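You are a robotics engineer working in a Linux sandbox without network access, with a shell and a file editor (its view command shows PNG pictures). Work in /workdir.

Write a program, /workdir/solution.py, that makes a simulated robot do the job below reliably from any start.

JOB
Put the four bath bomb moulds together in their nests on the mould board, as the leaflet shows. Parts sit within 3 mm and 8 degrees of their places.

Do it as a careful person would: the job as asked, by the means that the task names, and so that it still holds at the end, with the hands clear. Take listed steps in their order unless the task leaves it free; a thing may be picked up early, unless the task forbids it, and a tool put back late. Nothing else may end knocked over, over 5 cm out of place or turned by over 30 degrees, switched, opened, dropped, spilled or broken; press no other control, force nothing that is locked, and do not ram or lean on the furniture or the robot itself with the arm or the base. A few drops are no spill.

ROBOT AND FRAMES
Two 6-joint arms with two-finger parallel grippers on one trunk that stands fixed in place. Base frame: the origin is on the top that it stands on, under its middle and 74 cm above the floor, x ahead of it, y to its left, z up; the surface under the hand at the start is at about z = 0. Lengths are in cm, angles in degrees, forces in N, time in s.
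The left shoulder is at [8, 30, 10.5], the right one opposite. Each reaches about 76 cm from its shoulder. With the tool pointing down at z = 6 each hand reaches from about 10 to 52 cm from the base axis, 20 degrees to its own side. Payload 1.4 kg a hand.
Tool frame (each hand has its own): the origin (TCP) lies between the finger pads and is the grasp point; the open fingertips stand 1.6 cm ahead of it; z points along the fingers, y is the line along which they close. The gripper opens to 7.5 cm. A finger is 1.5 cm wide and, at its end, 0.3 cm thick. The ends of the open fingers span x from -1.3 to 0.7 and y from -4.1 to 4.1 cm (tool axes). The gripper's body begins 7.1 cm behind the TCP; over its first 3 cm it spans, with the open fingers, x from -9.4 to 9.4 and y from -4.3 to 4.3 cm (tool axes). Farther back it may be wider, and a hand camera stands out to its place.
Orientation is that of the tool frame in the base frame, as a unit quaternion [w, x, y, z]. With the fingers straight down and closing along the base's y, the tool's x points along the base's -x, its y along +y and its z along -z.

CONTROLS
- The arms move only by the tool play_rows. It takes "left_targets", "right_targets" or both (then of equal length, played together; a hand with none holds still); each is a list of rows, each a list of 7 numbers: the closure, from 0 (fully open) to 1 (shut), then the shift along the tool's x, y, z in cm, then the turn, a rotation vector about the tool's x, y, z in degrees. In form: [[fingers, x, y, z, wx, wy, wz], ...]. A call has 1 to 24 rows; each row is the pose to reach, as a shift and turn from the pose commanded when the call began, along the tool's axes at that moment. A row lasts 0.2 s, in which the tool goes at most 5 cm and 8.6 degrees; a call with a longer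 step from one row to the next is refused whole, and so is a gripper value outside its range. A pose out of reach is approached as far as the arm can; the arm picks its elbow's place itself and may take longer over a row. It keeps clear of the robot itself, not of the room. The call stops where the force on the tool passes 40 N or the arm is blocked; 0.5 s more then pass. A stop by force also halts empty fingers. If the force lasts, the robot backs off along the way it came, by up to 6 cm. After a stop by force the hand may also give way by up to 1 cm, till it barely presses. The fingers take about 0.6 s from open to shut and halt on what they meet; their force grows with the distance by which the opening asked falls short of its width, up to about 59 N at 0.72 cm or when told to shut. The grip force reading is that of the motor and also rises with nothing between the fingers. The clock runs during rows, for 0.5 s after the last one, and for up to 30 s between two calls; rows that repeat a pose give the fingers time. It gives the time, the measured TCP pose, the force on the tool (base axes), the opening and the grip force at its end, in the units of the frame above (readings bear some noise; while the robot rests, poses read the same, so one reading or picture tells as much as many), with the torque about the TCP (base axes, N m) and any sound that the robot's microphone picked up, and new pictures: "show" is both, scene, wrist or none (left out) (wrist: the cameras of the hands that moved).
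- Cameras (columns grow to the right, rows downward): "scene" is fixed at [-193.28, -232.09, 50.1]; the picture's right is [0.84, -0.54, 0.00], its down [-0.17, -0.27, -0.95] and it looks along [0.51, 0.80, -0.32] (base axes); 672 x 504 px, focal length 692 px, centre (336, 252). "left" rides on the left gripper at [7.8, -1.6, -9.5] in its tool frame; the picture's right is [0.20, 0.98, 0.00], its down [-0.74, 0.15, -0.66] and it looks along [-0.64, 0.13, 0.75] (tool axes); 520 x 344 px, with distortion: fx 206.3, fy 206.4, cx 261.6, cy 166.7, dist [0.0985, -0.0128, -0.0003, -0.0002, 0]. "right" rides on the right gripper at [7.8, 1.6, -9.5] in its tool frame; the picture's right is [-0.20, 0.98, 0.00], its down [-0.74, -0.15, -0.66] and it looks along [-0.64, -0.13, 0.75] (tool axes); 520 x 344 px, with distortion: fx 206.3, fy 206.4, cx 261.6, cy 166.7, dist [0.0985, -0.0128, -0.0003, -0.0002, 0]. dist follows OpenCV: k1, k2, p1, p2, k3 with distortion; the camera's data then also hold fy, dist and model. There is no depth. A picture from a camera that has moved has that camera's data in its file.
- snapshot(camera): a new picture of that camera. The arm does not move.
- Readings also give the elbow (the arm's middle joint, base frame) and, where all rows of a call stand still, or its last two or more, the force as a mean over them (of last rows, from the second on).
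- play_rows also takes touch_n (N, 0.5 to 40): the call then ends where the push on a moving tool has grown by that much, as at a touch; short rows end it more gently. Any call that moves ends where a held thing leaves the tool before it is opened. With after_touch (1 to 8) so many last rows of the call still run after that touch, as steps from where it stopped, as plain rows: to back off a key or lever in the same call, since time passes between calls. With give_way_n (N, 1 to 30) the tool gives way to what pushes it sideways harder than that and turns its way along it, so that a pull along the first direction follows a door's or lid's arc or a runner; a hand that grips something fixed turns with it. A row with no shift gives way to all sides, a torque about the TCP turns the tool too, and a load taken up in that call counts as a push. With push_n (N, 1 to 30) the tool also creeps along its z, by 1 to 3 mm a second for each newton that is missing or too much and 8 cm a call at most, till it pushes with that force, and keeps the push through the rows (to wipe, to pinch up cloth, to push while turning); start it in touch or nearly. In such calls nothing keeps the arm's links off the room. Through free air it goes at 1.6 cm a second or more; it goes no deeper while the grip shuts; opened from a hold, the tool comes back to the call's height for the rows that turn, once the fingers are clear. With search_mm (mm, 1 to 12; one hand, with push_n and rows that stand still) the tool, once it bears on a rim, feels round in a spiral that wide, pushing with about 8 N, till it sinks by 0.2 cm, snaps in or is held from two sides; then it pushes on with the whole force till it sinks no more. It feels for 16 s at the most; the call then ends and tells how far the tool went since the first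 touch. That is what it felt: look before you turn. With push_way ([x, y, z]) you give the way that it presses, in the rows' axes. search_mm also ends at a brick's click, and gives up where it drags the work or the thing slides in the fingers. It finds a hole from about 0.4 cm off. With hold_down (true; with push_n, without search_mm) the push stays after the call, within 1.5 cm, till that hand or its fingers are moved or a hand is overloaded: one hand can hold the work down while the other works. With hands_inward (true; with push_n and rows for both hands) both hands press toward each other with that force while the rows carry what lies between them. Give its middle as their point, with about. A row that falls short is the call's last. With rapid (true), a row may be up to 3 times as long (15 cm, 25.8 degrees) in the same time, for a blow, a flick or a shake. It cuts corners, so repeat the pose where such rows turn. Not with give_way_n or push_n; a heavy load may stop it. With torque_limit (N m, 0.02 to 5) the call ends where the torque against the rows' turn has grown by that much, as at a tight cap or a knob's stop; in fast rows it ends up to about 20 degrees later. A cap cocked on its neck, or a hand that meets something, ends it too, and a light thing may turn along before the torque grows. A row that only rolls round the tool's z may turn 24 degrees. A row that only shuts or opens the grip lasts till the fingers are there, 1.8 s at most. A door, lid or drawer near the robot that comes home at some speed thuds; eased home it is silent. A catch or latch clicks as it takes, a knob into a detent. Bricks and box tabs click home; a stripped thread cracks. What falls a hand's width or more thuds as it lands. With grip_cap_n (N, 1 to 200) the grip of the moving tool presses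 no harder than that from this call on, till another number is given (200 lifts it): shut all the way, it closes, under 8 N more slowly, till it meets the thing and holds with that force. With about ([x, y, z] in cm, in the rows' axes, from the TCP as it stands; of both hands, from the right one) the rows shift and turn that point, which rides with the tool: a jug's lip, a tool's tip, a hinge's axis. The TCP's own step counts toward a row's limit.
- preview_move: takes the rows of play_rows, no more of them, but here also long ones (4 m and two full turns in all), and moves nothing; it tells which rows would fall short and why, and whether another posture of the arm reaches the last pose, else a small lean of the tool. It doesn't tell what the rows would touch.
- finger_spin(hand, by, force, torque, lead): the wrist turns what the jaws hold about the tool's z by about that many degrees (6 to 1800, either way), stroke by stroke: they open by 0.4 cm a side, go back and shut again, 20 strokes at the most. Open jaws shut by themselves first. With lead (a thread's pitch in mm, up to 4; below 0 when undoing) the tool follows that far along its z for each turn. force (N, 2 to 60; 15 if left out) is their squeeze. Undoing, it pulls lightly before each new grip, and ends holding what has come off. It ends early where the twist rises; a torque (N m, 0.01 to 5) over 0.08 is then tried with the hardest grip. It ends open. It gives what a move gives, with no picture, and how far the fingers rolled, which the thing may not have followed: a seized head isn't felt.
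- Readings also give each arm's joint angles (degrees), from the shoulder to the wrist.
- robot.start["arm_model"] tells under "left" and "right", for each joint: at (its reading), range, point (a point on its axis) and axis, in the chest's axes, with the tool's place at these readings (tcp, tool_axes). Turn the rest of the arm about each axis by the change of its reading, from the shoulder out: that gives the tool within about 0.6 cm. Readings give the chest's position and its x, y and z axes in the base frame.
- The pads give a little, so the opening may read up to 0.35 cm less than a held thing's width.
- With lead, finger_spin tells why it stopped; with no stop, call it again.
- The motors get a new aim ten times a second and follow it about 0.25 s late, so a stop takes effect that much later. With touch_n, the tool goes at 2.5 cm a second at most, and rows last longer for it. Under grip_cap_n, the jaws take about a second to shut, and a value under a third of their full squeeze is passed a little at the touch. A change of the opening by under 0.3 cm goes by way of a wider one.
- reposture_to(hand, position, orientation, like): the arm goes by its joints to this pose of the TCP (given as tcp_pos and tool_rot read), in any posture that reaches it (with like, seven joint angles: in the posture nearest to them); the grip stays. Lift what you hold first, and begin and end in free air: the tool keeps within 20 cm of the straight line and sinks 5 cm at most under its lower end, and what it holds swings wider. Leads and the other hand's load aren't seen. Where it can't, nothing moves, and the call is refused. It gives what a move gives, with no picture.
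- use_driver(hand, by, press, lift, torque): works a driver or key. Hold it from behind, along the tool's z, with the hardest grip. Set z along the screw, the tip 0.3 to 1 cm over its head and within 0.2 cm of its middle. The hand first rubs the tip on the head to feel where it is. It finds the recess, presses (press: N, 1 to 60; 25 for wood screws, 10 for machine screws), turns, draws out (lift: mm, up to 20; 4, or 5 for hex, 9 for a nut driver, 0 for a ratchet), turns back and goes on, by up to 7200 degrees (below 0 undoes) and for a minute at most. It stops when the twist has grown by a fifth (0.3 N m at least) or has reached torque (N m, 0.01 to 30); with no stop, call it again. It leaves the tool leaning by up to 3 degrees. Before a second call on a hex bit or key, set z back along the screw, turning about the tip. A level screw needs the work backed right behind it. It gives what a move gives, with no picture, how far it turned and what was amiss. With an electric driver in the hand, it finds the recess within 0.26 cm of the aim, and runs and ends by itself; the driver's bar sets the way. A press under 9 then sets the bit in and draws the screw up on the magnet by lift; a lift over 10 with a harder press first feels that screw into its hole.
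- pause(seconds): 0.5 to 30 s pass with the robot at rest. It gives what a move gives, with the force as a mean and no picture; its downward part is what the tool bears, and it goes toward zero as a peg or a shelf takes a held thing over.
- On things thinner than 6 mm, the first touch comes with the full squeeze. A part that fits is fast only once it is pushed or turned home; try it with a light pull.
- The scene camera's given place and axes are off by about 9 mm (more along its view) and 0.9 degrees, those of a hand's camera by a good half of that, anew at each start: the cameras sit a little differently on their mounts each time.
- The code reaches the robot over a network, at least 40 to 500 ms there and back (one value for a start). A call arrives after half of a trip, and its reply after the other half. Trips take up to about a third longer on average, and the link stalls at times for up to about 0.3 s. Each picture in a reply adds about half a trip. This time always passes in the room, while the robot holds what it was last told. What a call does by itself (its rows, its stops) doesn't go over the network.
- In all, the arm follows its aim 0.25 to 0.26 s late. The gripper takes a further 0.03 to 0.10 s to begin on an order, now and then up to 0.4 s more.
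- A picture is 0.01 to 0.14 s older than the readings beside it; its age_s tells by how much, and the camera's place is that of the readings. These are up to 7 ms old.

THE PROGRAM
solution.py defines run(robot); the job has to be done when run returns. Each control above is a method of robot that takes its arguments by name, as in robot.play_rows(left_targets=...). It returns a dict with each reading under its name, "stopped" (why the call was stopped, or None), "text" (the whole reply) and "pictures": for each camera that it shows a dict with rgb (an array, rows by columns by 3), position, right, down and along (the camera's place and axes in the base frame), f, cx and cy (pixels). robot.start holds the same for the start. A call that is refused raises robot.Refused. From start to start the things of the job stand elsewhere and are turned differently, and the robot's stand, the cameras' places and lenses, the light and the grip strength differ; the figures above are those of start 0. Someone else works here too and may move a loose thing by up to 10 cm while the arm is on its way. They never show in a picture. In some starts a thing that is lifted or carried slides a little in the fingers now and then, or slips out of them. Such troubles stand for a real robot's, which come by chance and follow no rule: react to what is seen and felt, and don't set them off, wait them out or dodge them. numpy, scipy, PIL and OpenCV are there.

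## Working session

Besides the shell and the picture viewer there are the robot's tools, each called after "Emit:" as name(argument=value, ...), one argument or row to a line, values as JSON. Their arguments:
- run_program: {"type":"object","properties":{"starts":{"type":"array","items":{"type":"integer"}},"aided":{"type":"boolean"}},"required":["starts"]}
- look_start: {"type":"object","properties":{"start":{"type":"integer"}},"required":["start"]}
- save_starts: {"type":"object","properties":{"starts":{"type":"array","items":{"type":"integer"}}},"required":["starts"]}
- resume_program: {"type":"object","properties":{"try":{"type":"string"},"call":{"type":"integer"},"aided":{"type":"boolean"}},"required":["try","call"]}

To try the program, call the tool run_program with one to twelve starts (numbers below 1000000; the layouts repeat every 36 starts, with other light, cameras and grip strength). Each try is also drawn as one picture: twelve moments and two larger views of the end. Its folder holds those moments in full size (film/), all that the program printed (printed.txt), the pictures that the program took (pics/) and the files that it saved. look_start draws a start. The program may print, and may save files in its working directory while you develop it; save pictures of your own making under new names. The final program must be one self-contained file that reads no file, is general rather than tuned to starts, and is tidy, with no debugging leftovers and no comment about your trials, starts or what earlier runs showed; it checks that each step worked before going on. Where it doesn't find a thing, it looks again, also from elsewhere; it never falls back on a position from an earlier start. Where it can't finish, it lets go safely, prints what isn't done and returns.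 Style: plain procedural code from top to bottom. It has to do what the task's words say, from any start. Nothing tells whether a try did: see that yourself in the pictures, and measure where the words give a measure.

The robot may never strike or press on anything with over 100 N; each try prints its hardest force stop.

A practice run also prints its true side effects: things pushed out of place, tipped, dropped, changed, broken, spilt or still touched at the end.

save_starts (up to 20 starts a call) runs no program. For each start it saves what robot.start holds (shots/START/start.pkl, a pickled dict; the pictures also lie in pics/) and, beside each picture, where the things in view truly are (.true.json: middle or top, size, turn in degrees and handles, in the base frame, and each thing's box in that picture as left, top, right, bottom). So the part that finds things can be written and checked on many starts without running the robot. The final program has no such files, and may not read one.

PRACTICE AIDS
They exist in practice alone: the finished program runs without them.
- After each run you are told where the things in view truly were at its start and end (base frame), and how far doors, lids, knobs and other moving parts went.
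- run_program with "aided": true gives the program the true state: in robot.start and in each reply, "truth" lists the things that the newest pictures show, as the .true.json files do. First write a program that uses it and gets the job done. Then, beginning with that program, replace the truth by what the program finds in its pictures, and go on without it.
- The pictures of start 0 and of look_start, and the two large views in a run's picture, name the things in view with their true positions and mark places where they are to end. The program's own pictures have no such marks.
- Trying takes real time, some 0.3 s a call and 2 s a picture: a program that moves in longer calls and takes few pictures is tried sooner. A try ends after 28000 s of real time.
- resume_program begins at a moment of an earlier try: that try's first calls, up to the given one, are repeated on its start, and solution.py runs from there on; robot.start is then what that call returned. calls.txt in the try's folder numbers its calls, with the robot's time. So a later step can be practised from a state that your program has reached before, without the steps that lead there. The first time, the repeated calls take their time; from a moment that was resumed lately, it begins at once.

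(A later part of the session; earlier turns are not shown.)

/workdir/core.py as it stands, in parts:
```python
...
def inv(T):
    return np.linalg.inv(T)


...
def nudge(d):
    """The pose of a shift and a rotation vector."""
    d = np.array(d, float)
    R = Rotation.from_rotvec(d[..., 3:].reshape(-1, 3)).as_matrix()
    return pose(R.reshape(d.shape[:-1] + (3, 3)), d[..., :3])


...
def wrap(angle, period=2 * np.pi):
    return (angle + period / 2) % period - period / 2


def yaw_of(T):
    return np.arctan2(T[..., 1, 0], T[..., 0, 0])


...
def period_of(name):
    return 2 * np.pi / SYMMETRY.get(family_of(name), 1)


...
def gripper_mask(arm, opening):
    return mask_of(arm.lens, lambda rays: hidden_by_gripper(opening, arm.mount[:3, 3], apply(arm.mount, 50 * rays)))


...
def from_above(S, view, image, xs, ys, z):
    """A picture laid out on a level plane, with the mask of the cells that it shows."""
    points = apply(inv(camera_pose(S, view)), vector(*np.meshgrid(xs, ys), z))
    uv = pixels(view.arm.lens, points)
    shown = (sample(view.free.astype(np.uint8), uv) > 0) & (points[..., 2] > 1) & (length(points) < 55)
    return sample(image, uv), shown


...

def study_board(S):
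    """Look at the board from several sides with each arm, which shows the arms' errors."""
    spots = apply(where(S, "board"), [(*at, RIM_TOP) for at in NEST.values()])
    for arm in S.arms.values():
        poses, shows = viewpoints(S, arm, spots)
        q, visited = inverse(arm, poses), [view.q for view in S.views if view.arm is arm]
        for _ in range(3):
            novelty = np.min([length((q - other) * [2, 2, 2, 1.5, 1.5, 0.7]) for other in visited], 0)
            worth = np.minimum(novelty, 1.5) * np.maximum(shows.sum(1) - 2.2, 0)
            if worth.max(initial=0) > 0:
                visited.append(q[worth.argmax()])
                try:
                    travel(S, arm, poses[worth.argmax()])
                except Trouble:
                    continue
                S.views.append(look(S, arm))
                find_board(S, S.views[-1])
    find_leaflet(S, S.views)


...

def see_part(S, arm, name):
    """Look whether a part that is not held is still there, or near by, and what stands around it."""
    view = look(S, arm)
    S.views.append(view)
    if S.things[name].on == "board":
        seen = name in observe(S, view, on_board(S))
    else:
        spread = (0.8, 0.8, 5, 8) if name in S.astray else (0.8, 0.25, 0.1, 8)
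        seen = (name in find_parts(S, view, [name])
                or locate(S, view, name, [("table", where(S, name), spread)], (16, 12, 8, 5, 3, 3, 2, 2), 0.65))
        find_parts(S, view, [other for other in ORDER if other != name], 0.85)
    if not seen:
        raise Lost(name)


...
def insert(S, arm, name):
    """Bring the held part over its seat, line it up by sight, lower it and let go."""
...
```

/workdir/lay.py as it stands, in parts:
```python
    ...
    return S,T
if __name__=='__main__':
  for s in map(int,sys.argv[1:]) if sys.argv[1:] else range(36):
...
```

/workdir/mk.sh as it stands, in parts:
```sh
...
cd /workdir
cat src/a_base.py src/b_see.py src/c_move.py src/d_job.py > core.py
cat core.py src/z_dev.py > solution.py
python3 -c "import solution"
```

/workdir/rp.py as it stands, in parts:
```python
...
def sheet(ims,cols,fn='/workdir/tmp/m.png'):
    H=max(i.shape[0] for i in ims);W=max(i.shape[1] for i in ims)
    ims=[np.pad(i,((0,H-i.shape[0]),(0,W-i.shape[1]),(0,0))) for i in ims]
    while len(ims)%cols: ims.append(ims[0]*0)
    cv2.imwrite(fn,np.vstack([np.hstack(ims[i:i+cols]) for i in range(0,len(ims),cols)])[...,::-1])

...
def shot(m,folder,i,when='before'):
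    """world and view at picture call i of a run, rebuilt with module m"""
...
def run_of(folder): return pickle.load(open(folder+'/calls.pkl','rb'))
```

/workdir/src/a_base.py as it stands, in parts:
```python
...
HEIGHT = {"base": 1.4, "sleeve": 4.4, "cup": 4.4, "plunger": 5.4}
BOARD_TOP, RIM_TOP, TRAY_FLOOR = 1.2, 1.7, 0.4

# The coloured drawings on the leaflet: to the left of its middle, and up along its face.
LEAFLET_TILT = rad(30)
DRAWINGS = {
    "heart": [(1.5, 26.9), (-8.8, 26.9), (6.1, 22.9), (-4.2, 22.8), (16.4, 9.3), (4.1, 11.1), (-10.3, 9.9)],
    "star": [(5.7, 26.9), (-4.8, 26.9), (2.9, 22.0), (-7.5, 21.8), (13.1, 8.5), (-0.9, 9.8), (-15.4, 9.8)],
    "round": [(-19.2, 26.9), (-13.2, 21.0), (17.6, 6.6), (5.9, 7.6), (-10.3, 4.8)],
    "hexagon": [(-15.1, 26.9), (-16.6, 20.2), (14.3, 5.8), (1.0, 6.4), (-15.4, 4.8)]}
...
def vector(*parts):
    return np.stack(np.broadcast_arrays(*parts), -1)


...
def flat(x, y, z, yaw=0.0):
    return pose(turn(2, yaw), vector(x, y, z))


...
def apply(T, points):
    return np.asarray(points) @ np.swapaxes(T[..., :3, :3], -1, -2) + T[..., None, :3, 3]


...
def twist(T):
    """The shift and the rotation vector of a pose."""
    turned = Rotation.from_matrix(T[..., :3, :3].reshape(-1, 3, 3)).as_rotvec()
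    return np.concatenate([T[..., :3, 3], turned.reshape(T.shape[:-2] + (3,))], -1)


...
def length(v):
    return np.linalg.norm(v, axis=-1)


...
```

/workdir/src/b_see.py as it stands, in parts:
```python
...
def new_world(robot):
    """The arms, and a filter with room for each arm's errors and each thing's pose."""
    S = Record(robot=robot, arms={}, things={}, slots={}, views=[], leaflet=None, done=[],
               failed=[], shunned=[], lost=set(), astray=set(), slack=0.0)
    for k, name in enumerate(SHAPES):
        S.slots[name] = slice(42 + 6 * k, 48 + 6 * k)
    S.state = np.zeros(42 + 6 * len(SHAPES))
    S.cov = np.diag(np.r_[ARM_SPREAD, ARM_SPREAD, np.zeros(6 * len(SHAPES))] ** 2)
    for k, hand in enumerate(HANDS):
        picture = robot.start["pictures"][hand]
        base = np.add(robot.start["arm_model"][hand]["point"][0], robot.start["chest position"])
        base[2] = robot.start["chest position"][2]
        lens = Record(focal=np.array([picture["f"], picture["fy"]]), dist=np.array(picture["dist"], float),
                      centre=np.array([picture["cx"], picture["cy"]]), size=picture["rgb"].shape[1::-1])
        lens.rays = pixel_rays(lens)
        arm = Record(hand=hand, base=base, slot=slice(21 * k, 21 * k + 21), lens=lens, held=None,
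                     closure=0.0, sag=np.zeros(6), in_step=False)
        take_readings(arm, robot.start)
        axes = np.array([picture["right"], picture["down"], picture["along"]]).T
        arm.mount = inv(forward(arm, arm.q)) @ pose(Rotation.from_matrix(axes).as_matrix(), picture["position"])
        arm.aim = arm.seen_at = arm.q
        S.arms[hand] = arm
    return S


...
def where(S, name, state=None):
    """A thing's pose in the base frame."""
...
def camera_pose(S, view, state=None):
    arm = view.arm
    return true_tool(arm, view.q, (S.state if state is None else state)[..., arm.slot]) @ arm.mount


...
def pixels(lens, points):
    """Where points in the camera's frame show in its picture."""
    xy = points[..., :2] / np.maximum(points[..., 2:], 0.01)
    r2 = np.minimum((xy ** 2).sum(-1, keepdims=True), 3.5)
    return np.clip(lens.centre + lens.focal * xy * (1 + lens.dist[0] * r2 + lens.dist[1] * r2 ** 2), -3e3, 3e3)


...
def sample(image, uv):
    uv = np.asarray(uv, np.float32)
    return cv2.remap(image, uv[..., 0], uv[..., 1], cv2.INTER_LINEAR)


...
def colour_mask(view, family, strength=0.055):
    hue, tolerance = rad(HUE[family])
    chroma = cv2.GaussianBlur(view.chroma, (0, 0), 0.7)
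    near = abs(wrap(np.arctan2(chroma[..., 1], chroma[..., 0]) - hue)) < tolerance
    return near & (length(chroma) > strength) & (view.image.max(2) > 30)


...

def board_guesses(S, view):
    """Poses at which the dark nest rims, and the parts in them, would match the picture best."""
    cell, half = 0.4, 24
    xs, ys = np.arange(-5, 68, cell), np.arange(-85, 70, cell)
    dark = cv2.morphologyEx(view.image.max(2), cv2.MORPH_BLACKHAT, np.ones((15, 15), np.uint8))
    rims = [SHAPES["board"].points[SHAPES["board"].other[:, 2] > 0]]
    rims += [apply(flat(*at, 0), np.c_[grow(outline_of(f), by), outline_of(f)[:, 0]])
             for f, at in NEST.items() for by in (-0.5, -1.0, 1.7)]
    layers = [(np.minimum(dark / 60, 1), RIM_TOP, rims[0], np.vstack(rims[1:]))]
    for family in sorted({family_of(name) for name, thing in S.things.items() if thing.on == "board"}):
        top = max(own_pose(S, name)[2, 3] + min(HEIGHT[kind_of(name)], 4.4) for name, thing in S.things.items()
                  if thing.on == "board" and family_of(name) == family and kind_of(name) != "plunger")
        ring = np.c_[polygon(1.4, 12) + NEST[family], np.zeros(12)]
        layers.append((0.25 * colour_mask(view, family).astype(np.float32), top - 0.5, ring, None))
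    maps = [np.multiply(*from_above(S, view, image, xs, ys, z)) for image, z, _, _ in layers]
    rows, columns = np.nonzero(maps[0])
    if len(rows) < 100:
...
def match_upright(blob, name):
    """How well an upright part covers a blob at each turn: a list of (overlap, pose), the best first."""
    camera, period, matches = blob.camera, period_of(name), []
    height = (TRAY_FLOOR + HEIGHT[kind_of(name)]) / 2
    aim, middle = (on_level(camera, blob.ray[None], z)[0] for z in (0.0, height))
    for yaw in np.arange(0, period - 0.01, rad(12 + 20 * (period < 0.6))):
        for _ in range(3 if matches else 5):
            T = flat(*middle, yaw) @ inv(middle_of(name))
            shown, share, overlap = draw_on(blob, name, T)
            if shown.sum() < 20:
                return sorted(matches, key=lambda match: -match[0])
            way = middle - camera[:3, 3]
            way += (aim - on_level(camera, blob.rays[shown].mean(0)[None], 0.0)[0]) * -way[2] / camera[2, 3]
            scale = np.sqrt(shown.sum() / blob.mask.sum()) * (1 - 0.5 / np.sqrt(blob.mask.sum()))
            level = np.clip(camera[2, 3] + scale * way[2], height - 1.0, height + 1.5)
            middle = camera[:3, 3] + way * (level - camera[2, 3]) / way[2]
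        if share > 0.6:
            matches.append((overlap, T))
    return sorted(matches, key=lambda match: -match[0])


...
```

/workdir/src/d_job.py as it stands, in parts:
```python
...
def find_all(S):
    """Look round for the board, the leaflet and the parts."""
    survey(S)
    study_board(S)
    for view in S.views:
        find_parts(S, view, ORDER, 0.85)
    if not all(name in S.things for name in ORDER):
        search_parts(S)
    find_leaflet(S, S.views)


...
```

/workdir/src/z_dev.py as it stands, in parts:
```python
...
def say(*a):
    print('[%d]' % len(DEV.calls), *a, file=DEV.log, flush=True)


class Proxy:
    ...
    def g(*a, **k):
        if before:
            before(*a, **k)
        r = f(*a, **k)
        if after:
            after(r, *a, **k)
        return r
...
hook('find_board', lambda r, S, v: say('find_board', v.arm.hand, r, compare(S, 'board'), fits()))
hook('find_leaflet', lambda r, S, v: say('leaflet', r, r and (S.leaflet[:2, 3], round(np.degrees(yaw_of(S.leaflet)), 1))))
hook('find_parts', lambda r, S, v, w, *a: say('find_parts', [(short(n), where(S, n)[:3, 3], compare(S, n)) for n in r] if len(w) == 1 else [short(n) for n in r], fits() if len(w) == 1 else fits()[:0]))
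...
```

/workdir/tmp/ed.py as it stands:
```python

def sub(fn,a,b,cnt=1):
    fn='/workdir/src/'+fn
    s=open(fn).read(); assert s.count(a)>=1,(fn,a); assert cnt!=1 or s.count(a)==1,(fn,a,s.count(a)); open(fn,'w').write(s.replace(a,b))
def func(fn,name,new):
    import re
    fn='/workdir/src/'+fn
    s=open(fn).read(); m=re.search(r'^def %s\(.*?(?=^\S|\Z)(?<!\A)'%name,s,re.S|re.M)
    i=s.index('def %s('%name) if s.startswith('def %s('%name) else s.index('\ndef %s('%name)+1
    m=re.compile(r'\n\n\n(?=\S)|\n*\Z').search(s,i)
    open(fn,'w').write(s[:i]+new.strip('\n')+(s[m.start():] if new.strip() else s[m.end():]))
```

View /workdir/start0/pics/000_scene.png

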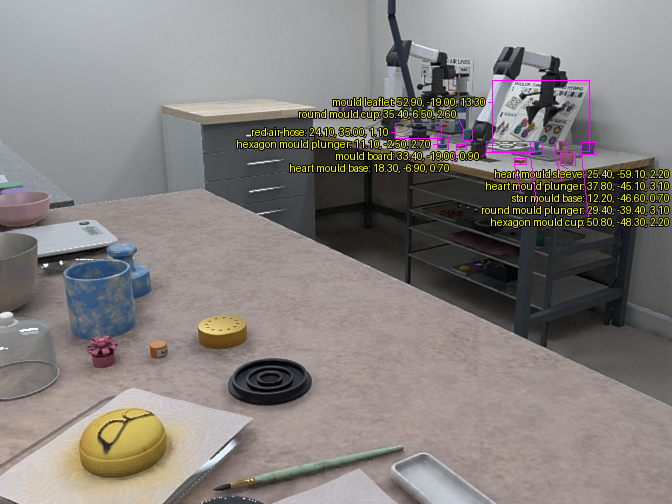

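```bash
cd /workdir; export OMP_NUM_THREADS=1 OPENBLAS_NUM_THREADS=1; cat > tmp/pan1.py <<'EOF'
import sys; sys.path.insert(0,'/workdir')
import core as m, rp, numpy as np, cv2
np.set_printoptions(precision=2,suppress=True,linewidth=200)
def world(F):
    D=rp.run_of(F); ks=sorted(D['shots']); 
    sv=[k for k in ks if D['shots'][k]['by'] in('sweep','study_board','search')]
    first=[k for k in ks if D['shots'][k]['by']=='see_part'][0]
    sv=[k for k in sv if k<first]
    S,_=rp.shot(m,F,first)
    views=[]
    for k in sv:
        _,v=rp.shot(m,F,k); v.arm=S.arms[v.arm.hand]; v.free=~m.gripper_mask(v.arm,v.opening); views.append(v)
    S.views=views
    tr={}
    for n,k,r in D['calls'][:first]:
        if not isinstance(r,str):
            for t in r.get('truth') or []: tr[t['name']]=t
    return S,tr,D
if __name__=='__main__':
    ims=[]
    for F in sys.argv[1:]:
        S,tr,D=world(F)
        print(F,S.leaflet[:2,3],np.degrees(m.yaw_of(S.leaflet)),[(n,t['centre'],t.get('yaw'),t.get('size')) for n,t in tr.items() if 'pan' in n])
        xs,ys=np.arange(5,60,.25),np.arange(-45,45,.25)+S.leaflet[1,3]
        tot=0;cnt=1e-3;tot2=0
        for v in S.views:
            dark=cv2.morphologyEx(v.image.max(2),cv2.MORPH_BLACKHAT,np.ones((9,9),np.uint8))
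            a,sh=m.from_above(S,v,np.minimum(dark/40,1),xs,ys,1.0); tot=tot+a*sh;cnt=cnt+sh
            b,_=m.from_above(S,v,v.image,xs,ys,1.0); tot2=tot2+b*sh[...,None]
        im=np.hstack([np.clip(tot2/cnt[...,None],0,255),np.repeat((255*tot/cnt)[...,None],3,2)]).astype(np.uint8)
        ims.append(np.ascontiguousarray(im))
    rp.sheet(ims,3)
EOF
rm -f tmp/m.png; python3 tmp/pan1.py runs/021_start62 runs/021_start64 runs/021_start56 runs/020_start41 runs/020_start43 runs/019_start40
```

```text
runs/021_start62 [ 43.11 -28.04] 1.7188733853924691 [('plunger pan', [32.4, -52.5, 0.6], -90.0, [21.5, 20.0, 1.1]), ('sleeve pan', [32.4, -5.5, 0.6], -90.0, [21.5, 20.0, 1.1]), ('platter pan', [30.9, -54.0, -33.4], -90.0, [25.0, 29.0, 1.1])]
runs/021_start64 [42.95  1.27] 3.8674651171330576 [('plunger pan', [32.2, -21.9, 0.6], -91.0, [21.5, 20.0, 1.1]), ('sleeve pan', [32.4, 24.5, 0.6], -90.0, [21.5, 20.0, 1.1])]
runs/021_start56 [ 42.26 -18.4 ] -1.0138109603792668e-16 [('plunger pan', [32.4, -42.5, 0.6], -90.0, [21.5, 20.0, 1.1]), ('sleeve pan', [32.4, 4.5, 0.6], -90.0, [21.5, 20.0, 1.1]), ('platter pan', [30.9, -44.0, -33.4], -90.0, [25.0, 29.0, 1.1])]
runs/020_start41 [43.75 -7.42] 3.008028424436822 [('sleeve pan', [32.4, 14.5, 0.6], -90.0, [21.5, 20.0, 1.1]), ('plunger pan', [32.4, -32.5, 0.6], -90.0, [21.5, 20.0, 1.1])]
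runs/020_start43 [43.19  0.6 ] -0.5729577951308236 [('plunger pan', [32.4, -22.5, 0.6], -90.0, [21.5, 20.0, 1.1]), ('sleeve pan', [32.4, 24.5, 0.6], -90.0, [21.5, 20.0, 1.1]), ('platter pan', [30.9, -24.0, -33.4], -90.0, [25.0, 29.0, 1.1])]
runs/019_start40 [42.47 17.99] 2.2918311805232934 [('sleeve pan', [32.4, 39.5, 0.6], -90.0, [21.5, 20.0, 1.1]), ('plunger pan', [31.7, -6.9, 0.6], -93.0, [21.5, 20.0, 1.1]), ('platter pan', [30.9, -9.0, -33.4], -90.0, [25.0, 29.0, 1.1])]
```

View /workdir/tmp/m.png

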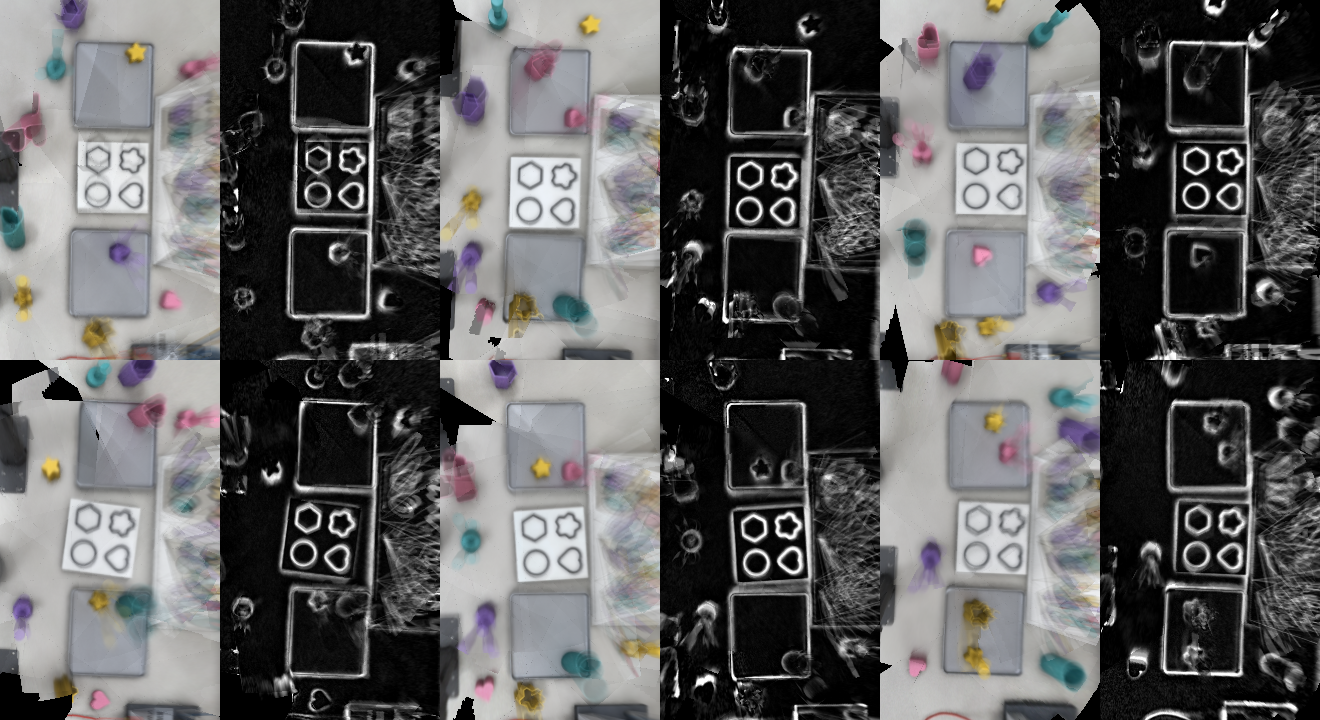

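```bash
cd /workdir; export OMP_NUM_THREADS=1 OPENBLAS_NUM_THREADS=1; cat > tmp/gl.py <<'EOF'
import sys; sys.path.insert(0,'/workdir')
import core as m, rp, numpy as np, glob, collections
np.set_printoptions(precision=2,suppress=True,linewidth=200)
st=collections.defaultdict(list); empt=[]
for F in sorted(glob.glob('runs/01[5-9]_*')+glob.glob('runs/02*')):
    try: D=rp.run_of(F)
    except Exception as e: continue
    ks=sorted(D['shots'])
    for k in ks:
        sh=D['shots'][k]; b,a=sh['before'],sh['after']; h=sh['hand']; n=b['arms'][h]['held']
        if sh['by']=='pick' and n and 'plunger' not in n and 'round' not in n:
            i=list(m.SHAPES).index(n); sl=slice(42+6*i,48+6*i)
            G=[m.inv(d['things'][n]['T']@m.nudge(d['state'][sl])) for d in (b,a)]
            ang=[np.degrees(m.wrap(np.arctan2(g[1,1],g[0,1]),np.pi if 'heart' in n else m.period_of(n) if 'hex' in n else np.pi/5)) for g in G]
            lines=[0,41,-41,90,-90,17,-17,67,-67] if 'heart' in n else [0,30,-30] if 'hex' in n else [0]
            L=min(lines,key=lambda l:abs(l-ang[0]))
            st[n,abs(L)].append(round(float(m.wrap(ang[1]-ang[0],180))))
for k in sorted(st): print(k,len(st[k]),st[k])
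EOF
python3 tmp/gl.py; python3 - <<'EOF'
import sys; sys.path.insert(0,'/workdir')
import rp
D=rp.run_of('/workdir/runs/021_start64')
print(sorted({round(r[h+'_grip_width'],2) for n,k,r in D['calls'] if not isinstance(r,str) and 'left_grip_width' in r for h in('left','right')})[:20])
EOF
```

```text
('heart base', 0) 2 [3, 0]
('heart base', 17) 2 [0, -19]
('heart base', 41) 28 [2, -1, 0, -1, -2, 0, 1, -3, 2, -1, 1, 2, -1, -2, 1, 0, -2, 2, 0, 0, 1, 0, -1, 0, 1, -1, 0, -1]
('heart base', 67) 1 [0]
('heart base', 90) 3 [1, 0, 2]
('heart sleeve', 0) 4 [0, -1, 1, -1]
('heart sleeve', 17) 1 [-1]
('heart sleeve', 41) 36 [0, 1, 1, -1, 0, 1, -1, 1, 1, 1, 1, 1, 1, 0, -1, 0, 0, 0, 0, 0, 1, 0, 0, 0, 1, 1, 0, 0, 0, 0, 0, 0, 2, 2, 0, 0]
('heart sleeve', 90) 2 [-1, 0]
('hexagon cup', 0) 1 [-1]
('hexagon cup', 30) 38 [0, 0, 0, 0, 0, 0, -60, -60, 60, 0, 0, -59, -60, 0, 0, -60, -60, 0, 59, 1, 0, 0, -60, -59, 60, -59, 0, -60, 0, -59, 0, 0, -1, 60, -60, -60, 0, 0]
('star base', 0) 37 [0, 0, 0, 0, 0, 0, 1, 0, 1, 0, 0, 1, 0, 0, 0, 0, 0, 0, 0, 0, 0, 0, 0, 0, 0, 1, 0, 1, 1, 0, 2, 0, 0, -1, 0, 0, 17]
('star sleeve', 0) 37 [0, 0, 1, 0, 0, 0, 0, 1, 0, 0, 1, 0, 0, 0, 0, 0, 0, 1, 0, 0, 0, 0, 0, 0, 0, 0, 0, 0, 1, 0, 0, 0, 0, 0, 0, 0, 0]
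[0.0, 0.22, 2.3, 2.34, 2.38, 3.6, 3.64, 3.71, 3.74, 3.82, 4.07, 4.1, 4.54, 4.57, 4.68, 4.72, 4.75, 4.86, 5.0, 5.33]
```

```bash
cd /workdir; cp -r src tmp/src_v21; cat > tmp/p100.py <<'EOF'
from ed import *
sub('a_base.py','''BOARD_TOP, RIM_TOP, TRAY_FLOOR = 1.2, 1.7, 0.4
''','''BOARD_TOP, RIM_TOP = 1.2, 1.7
PAN_FLOOR, PAN_RIM, PAN_HALF = 0.4, 1.1, np.array([9.75, 10.5])
''')
sub('b_see.py','TRAY_FLOOR','PAN_FLOOR',0)
sub('b_see.py','leaflet=None, done=[],','leaflet=None, pans=[], done=[],')
sub('b_see.py','''    dark = cv2.morphologyEx(view.image.max(2), cv2.MORPH_BLACKHAT, np.ones((15, 15), np.uint8))
''','')
sub('b_see.py','(np.minimum(dark / 60, 1), RIM_TOP,','(dark_lines(view, 15), RIM_TOP,')
sub('b_see.py','''def board_guesses(S, view):''','''def dark_lines(view, width):
    """How much, from 0 to 1, each pixel lies in a dark line of less than this width."""
    dark = cv2.morphologyEx(view.image.max(2), cv2.MORPH_BLACKHAT, np.ones((width, width), np.uint8))
    return np.minimum(dark / 4 / width, 1)


def board_guesses(S, view):''')
func('b_see.py','find_leaflet','''
def level_grid(xs, ys, yaws):
    x, y, yaw = np.reshape(np.meshgrid(xs, ys, yaws), (3, -1))
    return flat(x, y, 0, yaw)


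def best_pose(S, views, marks, poses, handicaps=0):
    """Among and near these poses, the one that puts its points on their marks best, and its score.

    A mark is a set of points and, for each picture, a map of where they should show.
    """
    for step in (0.8, 0.5, 0.25, 0):
        scores = -handicaps
        for points, maps in marks:
            marked, shown = 0, 0.3
            for view, image in zip(views, maps):
                uv = pixels(view.arm.lens, apply(inv(camera_pose(S, view)) @ poses, points))
                marked, shown = marked + sample(image * view.free, uv), shown + sample(np.float32(view.free), uv)
            scores = scores + (marked / shown).sum(1)
        best, steps, handicaps = poses[scores.argmax()], np.arange(-3, 4) * step, 0
        poses = best @ level_grid(steps, steps, steps / 20)
    return best, scores.max()


def find_leaflet(S):
    """Find the leaflet by its coloured drawings. Its frame is at the middle of its foot."""
    views, marks = [view for view in S.views if camera_pose(S, view)[0, 2] > 0.2], []
    for family, spots in DRAWINGS.items():
        left, up = np.transpose(spots)
        marks.append((vector(up * np.sin(LEAFLET_TILT), left, up * np.cos(LEAFLET_TILT)),
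                      [cv2.GaussianBlur(np.float32(colour_mask(view, family, 0.04)), (0, 0), 3) for view in views]))
    poses = level_grid(np.arange(28, 56, 1.5), np.arange(-60, 45, 1.2), 0) if S.leaflet is None else S.leaflet[None]
    best, score = best_pose(S, views, marks, poses)
    if score > 3.5:
        S.leaflet = best
    return score > 3.5


def find_pans(S, views):
    """Fit the rims of the two pans, which lie on either side in front of the leaflet, to dark lines."""
    side = vector(np.linspace(-0.9, 0.9, 10), 1.0)
    rim = np.c_[np.vstack([side, -side, side[:, ::-1], -side[:, ::-1]]) * PAN_HALF, np.full(40, PAN_RIM - 0.2)]
    marks = [(rim, [cv2.GaussianBlur(dark_lines(view, 9), (0, 0), 2) for view in views])]
    moves = level_grid(np.arange(-14, 15) * 0.7, np.arange(-14, 15) * 0.7, rad([-8, -4, 0, 4, 8]))
    handicaps = 0.4 * length(twist(moves) * [1, 1, 1, 1, 1, 8])
    pans = S.pans or [S.leaflet @ flat(-10.5, y, 0) for y in (-23.5, 23.5)]
    fits = [best_pose(S, views, marks, pan @ moves, handicaps) for pan in pans]
    S.pans = [best if score > 3 else pan for pan, (best, score) in zip(pans, fits)]
    return fits
''')
sub('c_move.py','find_leaflet(S, S.views)','find_leaflet(S)',0)
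sub('d_job.py','''    find_leaflet(S, S.views)
''','''    find_leaflet(S)
    find_pans(S, S.views)
''')
sub('z_dev.py',"lambda r, S, v: say('leaflet'","lambda r, S: say('leaflet'")
EOF
cd tmp && python3 p100.py && cd .. && ./mk.sh
export OMP_NUM_THREADS=1 OPENBLAS_NUM_THREADS=1; cat > tmp/pan2.py <<'EOF'
import sys,time; sys.path.insert(0,'/workdir'); sys.path.insert(0,'/workdir/tmp')
from pan1 import *
def err(T,t): return np.r_[T[:2,3]-t['centre'][:2], np.degrees(m.wrap(m.yaw_of(T)-m.rad(t['yaw']+90),np.pi))]
for F in sys.argv[1:]:
    S,tr,D=world(F); L=S.leaflet.copy(); S.pans=[]; t0=time.time(); r=m.find_leaflet(S); t1=time.time()
    fits=m.find_pans(S,S.views); t2=time.time()
    names=['plunger pan','sleeve pan']
    b=tr['mould board']; berr=m.where(S,'board')[:2,3]-b['centre'][:2]
    print(F[5:],'leaf %.1f %.1fs pans %.1fs'%(m.length(L[:2,3]-S.leaflet[:2,3]),t1-t0,t2-t1),'board',berr,[(err(T,tr[n]),round(float(s),1)) for n,(T,s) in zip(names,fits)],end=' ')
    pans=S.pans; out=[]
    for k in sorted(D['shots']):
        sh=D['shots'][k]; 
        for n in names:
            if n in sh['truth']: tr[n]=sh['truth'][n]
        if sh['by']!='see_part': continue
        S2,v=rp.shot(m,F,k,'after')
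        if D['shots'].get(max(j for j in D['shots'] if j<k))['by']=='see_work': continue
        S2.pans=pans; fits=m.find_pans(S2,[v]); pans=S2.pans
        for n,(T,s),P in zip(names,fits,pans):
            e=err(P,tr[n])
            if m.length(e[:2])>1.2 or abs(e[2])>3.5: out.append((k,n[0],e,round(float(s),1)))
    print(out,flush=True)
EOF
nproc; ls -d runs/01[6-9]_* runs/02* | xargs -n 8 -P 4 python3 tmp/pan2.py | sed 's/array//g; s/  */ /g' | cut -c1-420
```

```text
1
020_start55 leaf 0.0 3.3s pans 2.5s board [-0.01 0.5 ] [(([0.02, 0.79, 2.15]), 19.9), (([-1.04, 0.78, 0.57]), 16.8)] [(57, 'p', ([ 0.53, -3.52, 1.74]), 3.4), (57, 's', ([-1.04, 0.78, 0.57]), 0.0), (78, 'p', ([ 0.53, -3.52, 1.74]), 2.7), (78, 's', ([-1.04, 0.78, 0.57]), 0.0), (109, 'p', ([ 0.53, -3.52, 1.74]), 0.0), (109, 's', ([-1.04, 0.78, 0.57]), 1.8), (138, 'p', ([ 0.53, -3.52, 1.74]), 0.0), (207, 's', ([-1.25, 1.
019_start71 leaf 0.4 3.1s pans 2.4s board [0.59 0.61] [(([0.66, 0.38, 1.72]), 18.3), (([0.19, 0.64, 1. ]), 18.2)] [(60, 'p', ([1.52, 2.77, 1. ]), 11.2), (60, 's', ([-4.2 , -4.2 , -9.15]), 11.5), (88, 'p', ([0.85, 1.35, 2.58]), 8.9), (88, 's', ([ -6.22, -9.32, -22.74]), 3.4), (114, 'p', ([0.85, 1.35, 2.58]), 0.0), (114, 's', ([-0.72, -5.43, -6.01]), 5.9), (146, 'p', ([1.14, 0.42, 0.43]), 12.9), (146, 's', ([-0.72, -5.
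016_start17 leaf 0.0 3.0s pans 2.1s board [-0.12 -0.24] [(([-0.48, 0.26, -2.15]), 21.7), (([ 0.09, 0.26, -1.29]), 20.6)] [(140, 's', ([ 0.39, -2.08, -0.43]), 6.4), (145, 's', ([ 0.39, -2.08, -0.43]), 0.0), (176, 'p', ([ 0.28, 0.31, -5.3 ]), 3.4), (176, 's', ([ 0.39, -2.08, -0.43]), 0.0), (198, 'p', ([ 0.28, 0.31, -5.3 ]), 0.0), (228, 'p', ([ 0.28, 0.31, -5.3 ]), 0.0), (315, 's', ([ 6.56, -7.67, -17.01]), 6.5)]
018_start42 leaf 0.0 3.9s pans 3.0s board [0.1 0.57] [(([0.39, 0.73, 1.72]), 19.4), (([-1.01, 0.45, 1.58]), 19.9)] [(98, 's', ([-1.21, -0.13, 1.28]), 5.8), (128, 'p', ([-0.98, 10.54, -7. ]), 7.6), (128, 's', ([-1.48, 0.57, 0.56]), 12.5), (167, 's', ([-1.22, -0.58, -0.15]), 7.4), (199, 'p', ([0.86, 1.03, 1.72]), 6.2), (199, 's', ([-1.22, -0.58, -0.15]), 0.0), (231, 'p', ([0.39, 1.7 , 4.58]), 3.7), (257, 'p', ([0.39, 1
020_start67 leaf 0.0 2.6s pans 2.5s board [-0.78 0.13] [(([-0.45, 0.69, 0.44]), 20.9), (([-1.45, 0.47, 0.44]), 22.3)] [(50, 's', ([-1.45, 0.47, 0.44]), 0.0), (103, 's', ([-1.7 , 0.19, 0.44]), 8.8), (135, 's', ([-1.7 , 0.19, 0.44]), 0.0), (176, 's', ([-1.7 , 0.19, 0.44]), 0.0), (199, 'p', ([-0.71, 1.89, 0.3 ]), 5.9), (223, 'p', ([-0.71, 1.89, 0.3 ]), 0.0), (223, 's', ([-1.67, -0.06, 0.58]), 14.9), (248, 's', ([-1.67, 
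016_start22 leaf 0.0 1.9s pans 1.9s board [-0.43 -0.84] [(([-1. , -0.31, -2.44]), 21.4), (([-0.2 , -0.81, -0.14]), 21.5)] [(50, 'p', ([-1.03, -1.01, -1.58]), 11.9), (73, 'p', ([-1.03, -1.01, -1.58]), 0.0), (100, 'p', ([-1.03, -1.01, -1.58]), 0.0), (135, 'p', ([-0.73, -0.99, 0.85]), 11.8), (135, 's', ([-0.78, -2.28, -2.99]), 8.6), (165, 'p', ([-1.28, -0.93, -2.29]), 5.0), (165, 's', ([-0.78, -2.28, -2.99]), 0.0), (193
020_start41 leaf 0.0 2.2s pans 2.1s board [0.97 0.88] [(([1.85, 1.31, 1.43]), 16.8), (([-0.63, 1.23, 3.01]), 17.0)] [(65, 'p', ([1.37, 1.06, 2.72]), 9.2), (65, 's', ([-0.63, 1.23, 3.01]), 0.0), (100, 'p', ([1.37, 1.06, 2.72]), 0.0), (126, 'p', ([1.37, 1.06, 2.72]), 0.0), (158, 'p', ([1.82, 1.11, 3.02]), 6.9), (187, 'p', ([1.86, 0.41, 1.44]), 5.9), (213, 'p', ([7.69, 1.45, 2.88]), 3.9), (213, 's', ([-0.42, 0.98, 3.86]
018_start49 leaf 0.0 2.5s pans 2.6s board [-0.98 -0.17] [(([-1.29, -0.42, -0.57]), 21.4), (([-0.67, -0.15, -1.29]), 23.3)] [(64, 'p', ([-1.3 , -0.17, -2.01]), 12.1), (89, 'p', ([-1.3 , -0.17, -2.01]), 0.0), (111, 'p', ([-1.3 , -0.17, -2.01]), 2.3), (111, 's', ([-1.66, 0.14, -2.86]), 9.5), (134, 'p', ([-1.28, 0.28, -2.01]), 8.7), (134, 's', ([-1.44, -0.57, -1.29]), 14.0), (164, 'p', ([-2. , -0.39, -0.43]), 19.4), (164
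021_start56 leaf 0.4 2.2s pans 1.8s board [-0.62 0.17] [(([-0.56, 0.47, 0.72]), 20.0), (([-1.13, -0.04, 1.43]), 19.1)] [(78, 's', ([-1.14, 0.41, 0.72]), 13.6)]
016_start3 leaf 0.0 2.8s pans 2.5s board [ 0.11 -0.48] [(([-0.63, -0.44, -2.15]), 21.0), (([ 0.79, -0.46, -1.43]), 19.4)] [(61, 'p', ([-1.33, -0.41, -0.57]), 12.6), (61, 's', ([ 0.04, -2.29, -1.43]), 6.4), (93, 'p', ([-1.33, -0.41, -0.57]), 0.0), (93, 's', ([ 0.04, -2.29, -1.43]), 1.1), (101, 'p', ([-1.33, -0.41, -0.57]), 0.0), (130, 'p', ([-1.33, -0.41, -0.57]), 0.0), (161, 'p', ([-1.33, -0.41, -0.57]), 6.5), (282, 
020_start43 leaf 0.0 2.8s pans 2.4s board [-0.3 -0.39] [(([-0.66, -0.54, -1.43]), 17.5), (([ 0.07, -0.05, -1.29]), 18.7)] [(54, 'p', ([-1.11, -0.53, -1.43]), 10.1), (56, 'p', ([-1.36, -0.49, -1.29]), 12.4), (102, 'p', ([-1.36, -0.49, -1.29]), 0.0), (131, 'p', ([-1.36, -0.49, -1.29]), 0.0), (161, 'p', ([-1.35, 0.21, 1. ]), 9.5), (246, 'p', ([ 8.13, 3.33, -15.31]), 6.1), (279, 'p', ([ 9.54, 2.83, -22.59]), 5.8), (306, 
018_start72 leaf 0.3 2.6s pans 2.5s board [0.23 0.03] [(([ 0.23, 0.35, -1.58]), 21.2), (([-0.35, -0.09, 2.01]), 19.9)] [(77, 's', ([-3.71, -1.02, 2.71]), 4.7), (102, 's', ([-3.71, -1.02, 2.71]), 0.0), (139, 's', ([ -1.47, -7.47, -10.59]), 6.1), (166, 's', ([ -1.47, -7.47, -10.59]), 0.0)]
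021_start57 leaf 0.0 1.6s pans 1.0s board [0.66 0.32] [(([0.87, 0.81, 1.72]), 17.7), (([-0.11, 0.65, 0.86]), 16.3)] [(293, 'p', ([ 0.65, -0.11, 3.59]), 9.3)]
017_start14 leaf 0.3 2.8s pans 1.7s board [ 1.59 -0.42] [(([ 0.71, -0.53, -2.15]), 18.8), (([ 1.76, -0.55, -0.44]), 17.4)] [(53, 'p', ([ 0.92, -0.79, -2.29]), 9.6), (53, 's', ([ 1.76, -0.55, -0.44]), 0.0), (77, 'p', ([ 0.92, -0.79, -2.29]), 0.0), (77, 's', ([ 2. , -0.33, -1.3 ]), 12.4), (105, 'p', ([ 0.92, -0.79, -2.29]), 0.0), (105, 's', ([ 1.54, -1.02, -1.3 ]), 14.8), (136, 's', ([ 1.76, -1.46, 0.55]), 7.2), (166, 
019_start40 leaf 0.0 1.5s pans 1.9s board [-0.25 1.36] [(([0.22, 1.16, 3.44]), 20.9), (([-1.34, 0.85, 3.01]), 18.7)] [(52, 'p', ([0.46, 1.42, 3.58]), 10.2), (52, 's', ([-1.34, 0.85, 3.01]), 0.0), (54, 'p', ([0.71, 1.43, 2.87]), 12.8), (54, 's', ([-1.34, 0.85, 3.01]), 0.0), (81, 'p', ([0.71, 1.43, 2.87]), 0.0), (81, 's', ([-1.3 , 1.32, 2.73]), 4.8), (103, 'p', ([0.71, 1.43, 2.87]), 1.3), (103, 's', ([-1.3 , 1.32, 2.02
020_start47 leaf 0.0 3.3s pans 3.0s board [-0.3 0.32] [(([-0.32, 0.37, 0.86]), 21.3), (([-0.91, 0.16, 0.86]), 21.3)] [(72, 'p', ([-0.64, 5.51, -1.29]), 4.7), (103, 'p', ([-0.64, 5.51, -1.29]), 2.4), (103, 's', ([-1.63, 1.3 , 0.86]), 12.7), (127, 'p', ([-0.64, 5.51, -1.29]), 0.0), (189, 's', ([ 0.49, -1.59, 16.75]), 4.2), (215, 'p', ([ 6.76, 8.31, -6.01]), 5.0), (215, 's', ([ 0.63, -11.78, 19.17]), 6.8), (243, 'p', ([
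021_start59 leaf 0.3 3.3s pans 1.3s board [-1.42 -0.88] [(([-2.59, -0.66, -2.44]), 20.7), (([-0.23, -0.98, -2.29]), 20.3)] [(65, 'p', ([-3.29, -0.63, -3.15]), 8.2), (98, 'p', ([-2.59, -0.67, -3.15]), 12.7), (98, 's', ([-0.26, -1.93, -0.72]), 7.9), (119, 'p', ([-3.25, 0.32, -3.01]), 13.3), (119, 's', ([-0.26, -1.93, -0.72]), 0.0), (151, 'p', ([-3.25, 0.32, -3.01]), 0.0), (173, 'p', ([-3.25, 0.32, -3.01]), 0.0), (205, 
017_start25 leaf 0.0 1.9s pans 2.0s board [-0.21 0.75] [(([0.35, 0.66, 0.72]), 20.6), (([-0.95, 0.66, 1.43]), 20.9)] [(54, 'p', ([0.09, 1.36, 1.43]), 9.1), (82, 'p', ([-2.09, 1.48, 6.88]), 8.2), (122, 'p', ([-2.09, 1.48, 6.88]), 0.0), (122, 's', ([-1.4 , 0.65, 1.43]), 7.1), (155, 's', ([-1.4 , 0.65, 1.43]), 0.0), (184, 's', ([-1.4 , 0.65, 1.43]), 0.0), (222, 's', ([-1.4 , 0.65, 1.43]), 0.7), (268, 's', ([-1.5 , 0.67,
019_start46 leaf 0.3 2.4s pans 3.4s board [-1.5 -0.61] [(([-1.62, -0.7 , -0.57]), 19.4), (([-1.66, -0.69, -0.57]), 20.3)] [(54, 'p', ([-2.57, -0.67, 2.29]), 6.5), (54, 's', ([-1.66, -0.69, -0.57]), 0.0), (77, 'p', ([-2.57, -0.67, 2.29]), 0.0), (77, 's', ([-2.11, -0.43, -1.29]), 6.9), (101, 'p', ([-2.57, -0.67, 2.29]), 0.0), (101, 's', ([-1.41, -0.45, -5.29]), 9.8), (129, 'p', ([-2.57, -0.67, 2.29]), 0.3), (129, 's', 
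020_start48 leaf 0.2 2.3s pans 1.9s board [ 0.6 -0.13] [(([ 0.59, -0.17, 0.14]), 18.7), (([ 0.36, 0.03, -0.57]), 19.9)] [(102, 'p', ([0.13, 2.03, 1.72]), 5.4), (128, 'p', ([0.13, 2.03, 1.72]), 0.0), (198, 's', ([ 1.06, -0.67, 2.3 ]), 6.9), (347, 's', ([ 0.73, -1.02, 1.71]), 11.5)]
021_start60 leaf 0.0 2.9s pans 2.1s board [-0.18 0.53] [(([0.22, 0.83, 0.86]), 21.7), (([-1.06, 0.56, 1.58]), 20.6)] [(74, 's', ([-1.74, -0.4 , 1.58]), 13.2), (255, 'p', ([-0.72, 1.01, 1.16]), 15.6), (287, 'p', ([-0.72, 1.01, -0.42]), 11.9), (315, 'p', ([-0.72, 1.01, -0.42]), 0.0), (343, 'p', ([-0.72, 1.01, -0.42]), 0.0)]
020_start51 leaf 0.0 1.2s pans 1.1s board [ 0.14 -0.99] [(([-0.95, -0.81, -3.15]), 20.8), (([ 0.59, -1.08, -1. ]), 20.7)] [(50, 'p', ([-1.5 , -1.27, -2.29]), 6.5), (50, 's', ([ 0.59, -1.08, -1. ]), 0.0), (72, 'p', ([-1.5 , -1.27, -2.29]), 0.0), (96, 'p', ([-1.25, -0.15, -2.15]), 6.4), (96, 's', ([ 0.12, -1.52, -1.99]), 12.7), (127, 'p', ([-1.25, -0.15, -2.15]), 2.4), (127, 's', ([ 0.12, -1.52, -1.99]), 0.0), (162, 'p
017_start8 leaf 0.4 3.3s pans 2.4s board [-0.27 0.26] [(([0.34, 0.25, 1.43]), 17.8), (([-1.21, 0.48, 2.15]), 19.0)] [(49, 's', ([-1.21, 0.48, 2.15]), 0.0), (98, 's', ([-1.66, 0.46, 3.58]), 11.5), (136, 's', ([ 2.8 , -3.47, 11.58]), 11.0), (140, 's', ([ 2.8 , -3.47, 11.58]), 0.0), (166, 's', ([ 2.8 , -3.47, 11.58]), 0.0), (191, 's', ([ 2.8 , -3.47, 11.58]), 1.3), (275, 's', ([-1.37, 0.49, 2.01]), 5.8), (325, 's', ([-1
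019_start63 leaf 0.0 3.2s pans 3.1s board [ 1.22 -0.74] [(([ 0.6 , -0.82, -0.86]), 17.6), (([ 1.55, -0.83, -0.86]), 20.2)] [(65, 'p', ([-0.16, -0.5 , -4.15]), 8.5), (65, 's', ([ 1.55, -0.83, -0.86]), 1.7), (79, 'p', ([ 0.1 , -0.27, -4.45]), 6.6), (79, 's', ([ 1.55, -0.83, -0.86]), 1.9), (106, 'p', ([ 0.1 , -0.27, -4.45]), 0.0), (106, 's', ([ 1.55, -0.58, -1.58]), 13.8), (140, 'p', ([ 1.01, 8.26, -8.04]), 11.9), (140,
020_start52 leaf 0.2 3.2s pans 2.1s board [-0.77 -0.08] [(([-0.68, -0.3 , 0.44]), 17.5), (([-0.89, 0.2 , -0.13]), 20.9)] [(64, 'p', ([-1.38, -0.3 , -1.85]), 5.7), (89, 'p', ([-1.38, -0.3 , -1.85]), 0.0), (121, 'p', ([-1.38, -0.3 , -1.85]), 0.0), (198, 's', ([-1.19, 0.5 , -5.14]), 3.7), (275, 's', ([-1.5 , -0.51, -1.99]), 10.1), (304, 'p', ([-1.2 , -0.33, 1.86]), 4.3), (304, 's', ([-1.5 , -0.51, -1.99]), 0.0)]
021_start62 leaf 0.0 3.5s pans 2.6s board [0.63 0.66] [(([0.92, 0.65, 1. ]), 21.3), (([-0.24, 0.64, 2.44]), 21.5)] [(339, 'p', ([2.19, 0.77, 1.44]), 4.3), (367, 'p', ([ 4.92, 8.83, -1.72]), 3.8), (391, 'p', ([ 4.92, 8.83, -1.72]), 0.0)]
017_start9 leaf 0.3 2.6s pans 1.8s board [0.4 0.66] [(([0.99, 0.51, 1.29]), 18.1), (([-0.28, 0.74, 2.15]), 17.0)] [(49, 's', ([ 8.34, -8.46, -15.17]), 7.3), (78, 's', ([ 8.34, -8.46, -15.17]), 2.3), (110, 's', ([ 8.34, -8.46, -15.17]), 1.1), (112, 's', ([ 8.34, -8.46, -15.17]), 1.6), (146, 'p', ([1.21, 0.8 , 1.01]), 13.2), (146, 's', ([ 5.97, -14.18, -24.61]), 13.5), (175, 's', ([ 5.97, -14.18, -24.61]), 0.0), (199, 
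019_start65 leaf 0.3 2.5s pans 1.5s board [1.22 0.6 ] [(([ 1.69, 0.91, -0.14]), 20.1), (([-0.03, 0.64, 2.72]), 20.7)] [(46, 'p', ([1.24, 0.66, 2.01]), 9.8), (81, 'p', ([1.24, 0.66, 2.01]), 0.0), (106, 'p', ([1.24, 0.66, 2.01]), 0.0), (136, 'p', ([1.24, 0.66, 2.01]), 1.5), (166, 'p', ([1.18, 0.42, 3.44]), 3.4), (195, 'p', ([1.18, 0.42, 3.44]), 0.0), (219, 'p', ([1.18, 0.42, 3.44]), 0.0), (245, 'p', ([1.48, 0.46, 2.58]
020_start54 leaf 0.0 2.8s pans 2.6s board [-0.97 0.49] [(([-0.64, 0.65, 1.58]), 16.7), (([-1.43, 0.63, 0.72]), 21.0)] [(56, 's', ([-1.43, 0.63, 0.72]), 0.0), (84, 's', ([-1.67, 0.37, -0.72]), 3.5), (110, 's', ([-1.66, 1.07, 4. ]), 9.1), (112, 's', ([-1.61, 0.62, -0.72]), 13.1), (145, 's', ([-1.61, 0.62, -0.72]), 0.0), (179, 's', ([-1.61, 0.62, -0.72]), 0.0), (224, 's', ([-1.36, 0.62, 1.72]), 17.1), (252, 'p', ([-1.3 
019_start68 leaf 0.0 2.5s pans 2.7s board [-0.39 0.73] [(([-0.31, 0.63, 1.43]), 17.9), (([-1.07, 0.59, 0.86]), 20.9)] [(53, 'p', ([-0.57, 1.15, 1.58]), 8.8), (53, 's', ([-1.07, 0.59, 0.86]), 0.0), (80, 'p', ([-0.57, 1.15, 1.58]), 0.0), (80, 's', ([-1.09, 0.84, 1. ]), 10.8), (103, 'p', ([-0.57, 1.15, 1.58]), 0.0), (153, 'p', ([-0.55, 1.17, 1.72]), 14.9), (210, 'p', ([0.17, 1.29, 1. ]), 13.1), (235, 'p', ([0.17, 1.29, 
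018_start37 leaf 0.0 2.2s pans 2.5s board [-0.58 -0.07] [(([-0.74, 0.47, -0.29]), 20.4), (([-0.64, 0.27, -0.14]), 20.7)] []
021_start64 leaf 0.2 2.0s pans 2.1s board [-0.45 1.12] [(([0.29, 0.92, 1.73]), 18.8), (([-1.5 , 0.53, 1.58]), 16.8)] [(53, 's', ([-1.5 , 0.53, 1.58]), 0.0), (80, 's', ([-1.5 , 0.53, 1.58]), 0.0), (82, 's', ([-1.5 , 0.53, 1.58]), 0.0), (95, 'p', ([-0.03, 1. , 3.59]), 8.0), (95, 's', ([-1.5 , 0.53, 1.58]), 0.0), (119, 's', ([-1.06, -6.21, -0.57]), 4.6), (159, 'p', ([1.74, 8.59, 6.18]), 15.6), (159, 's', ([-1.92, 1.93, 
```

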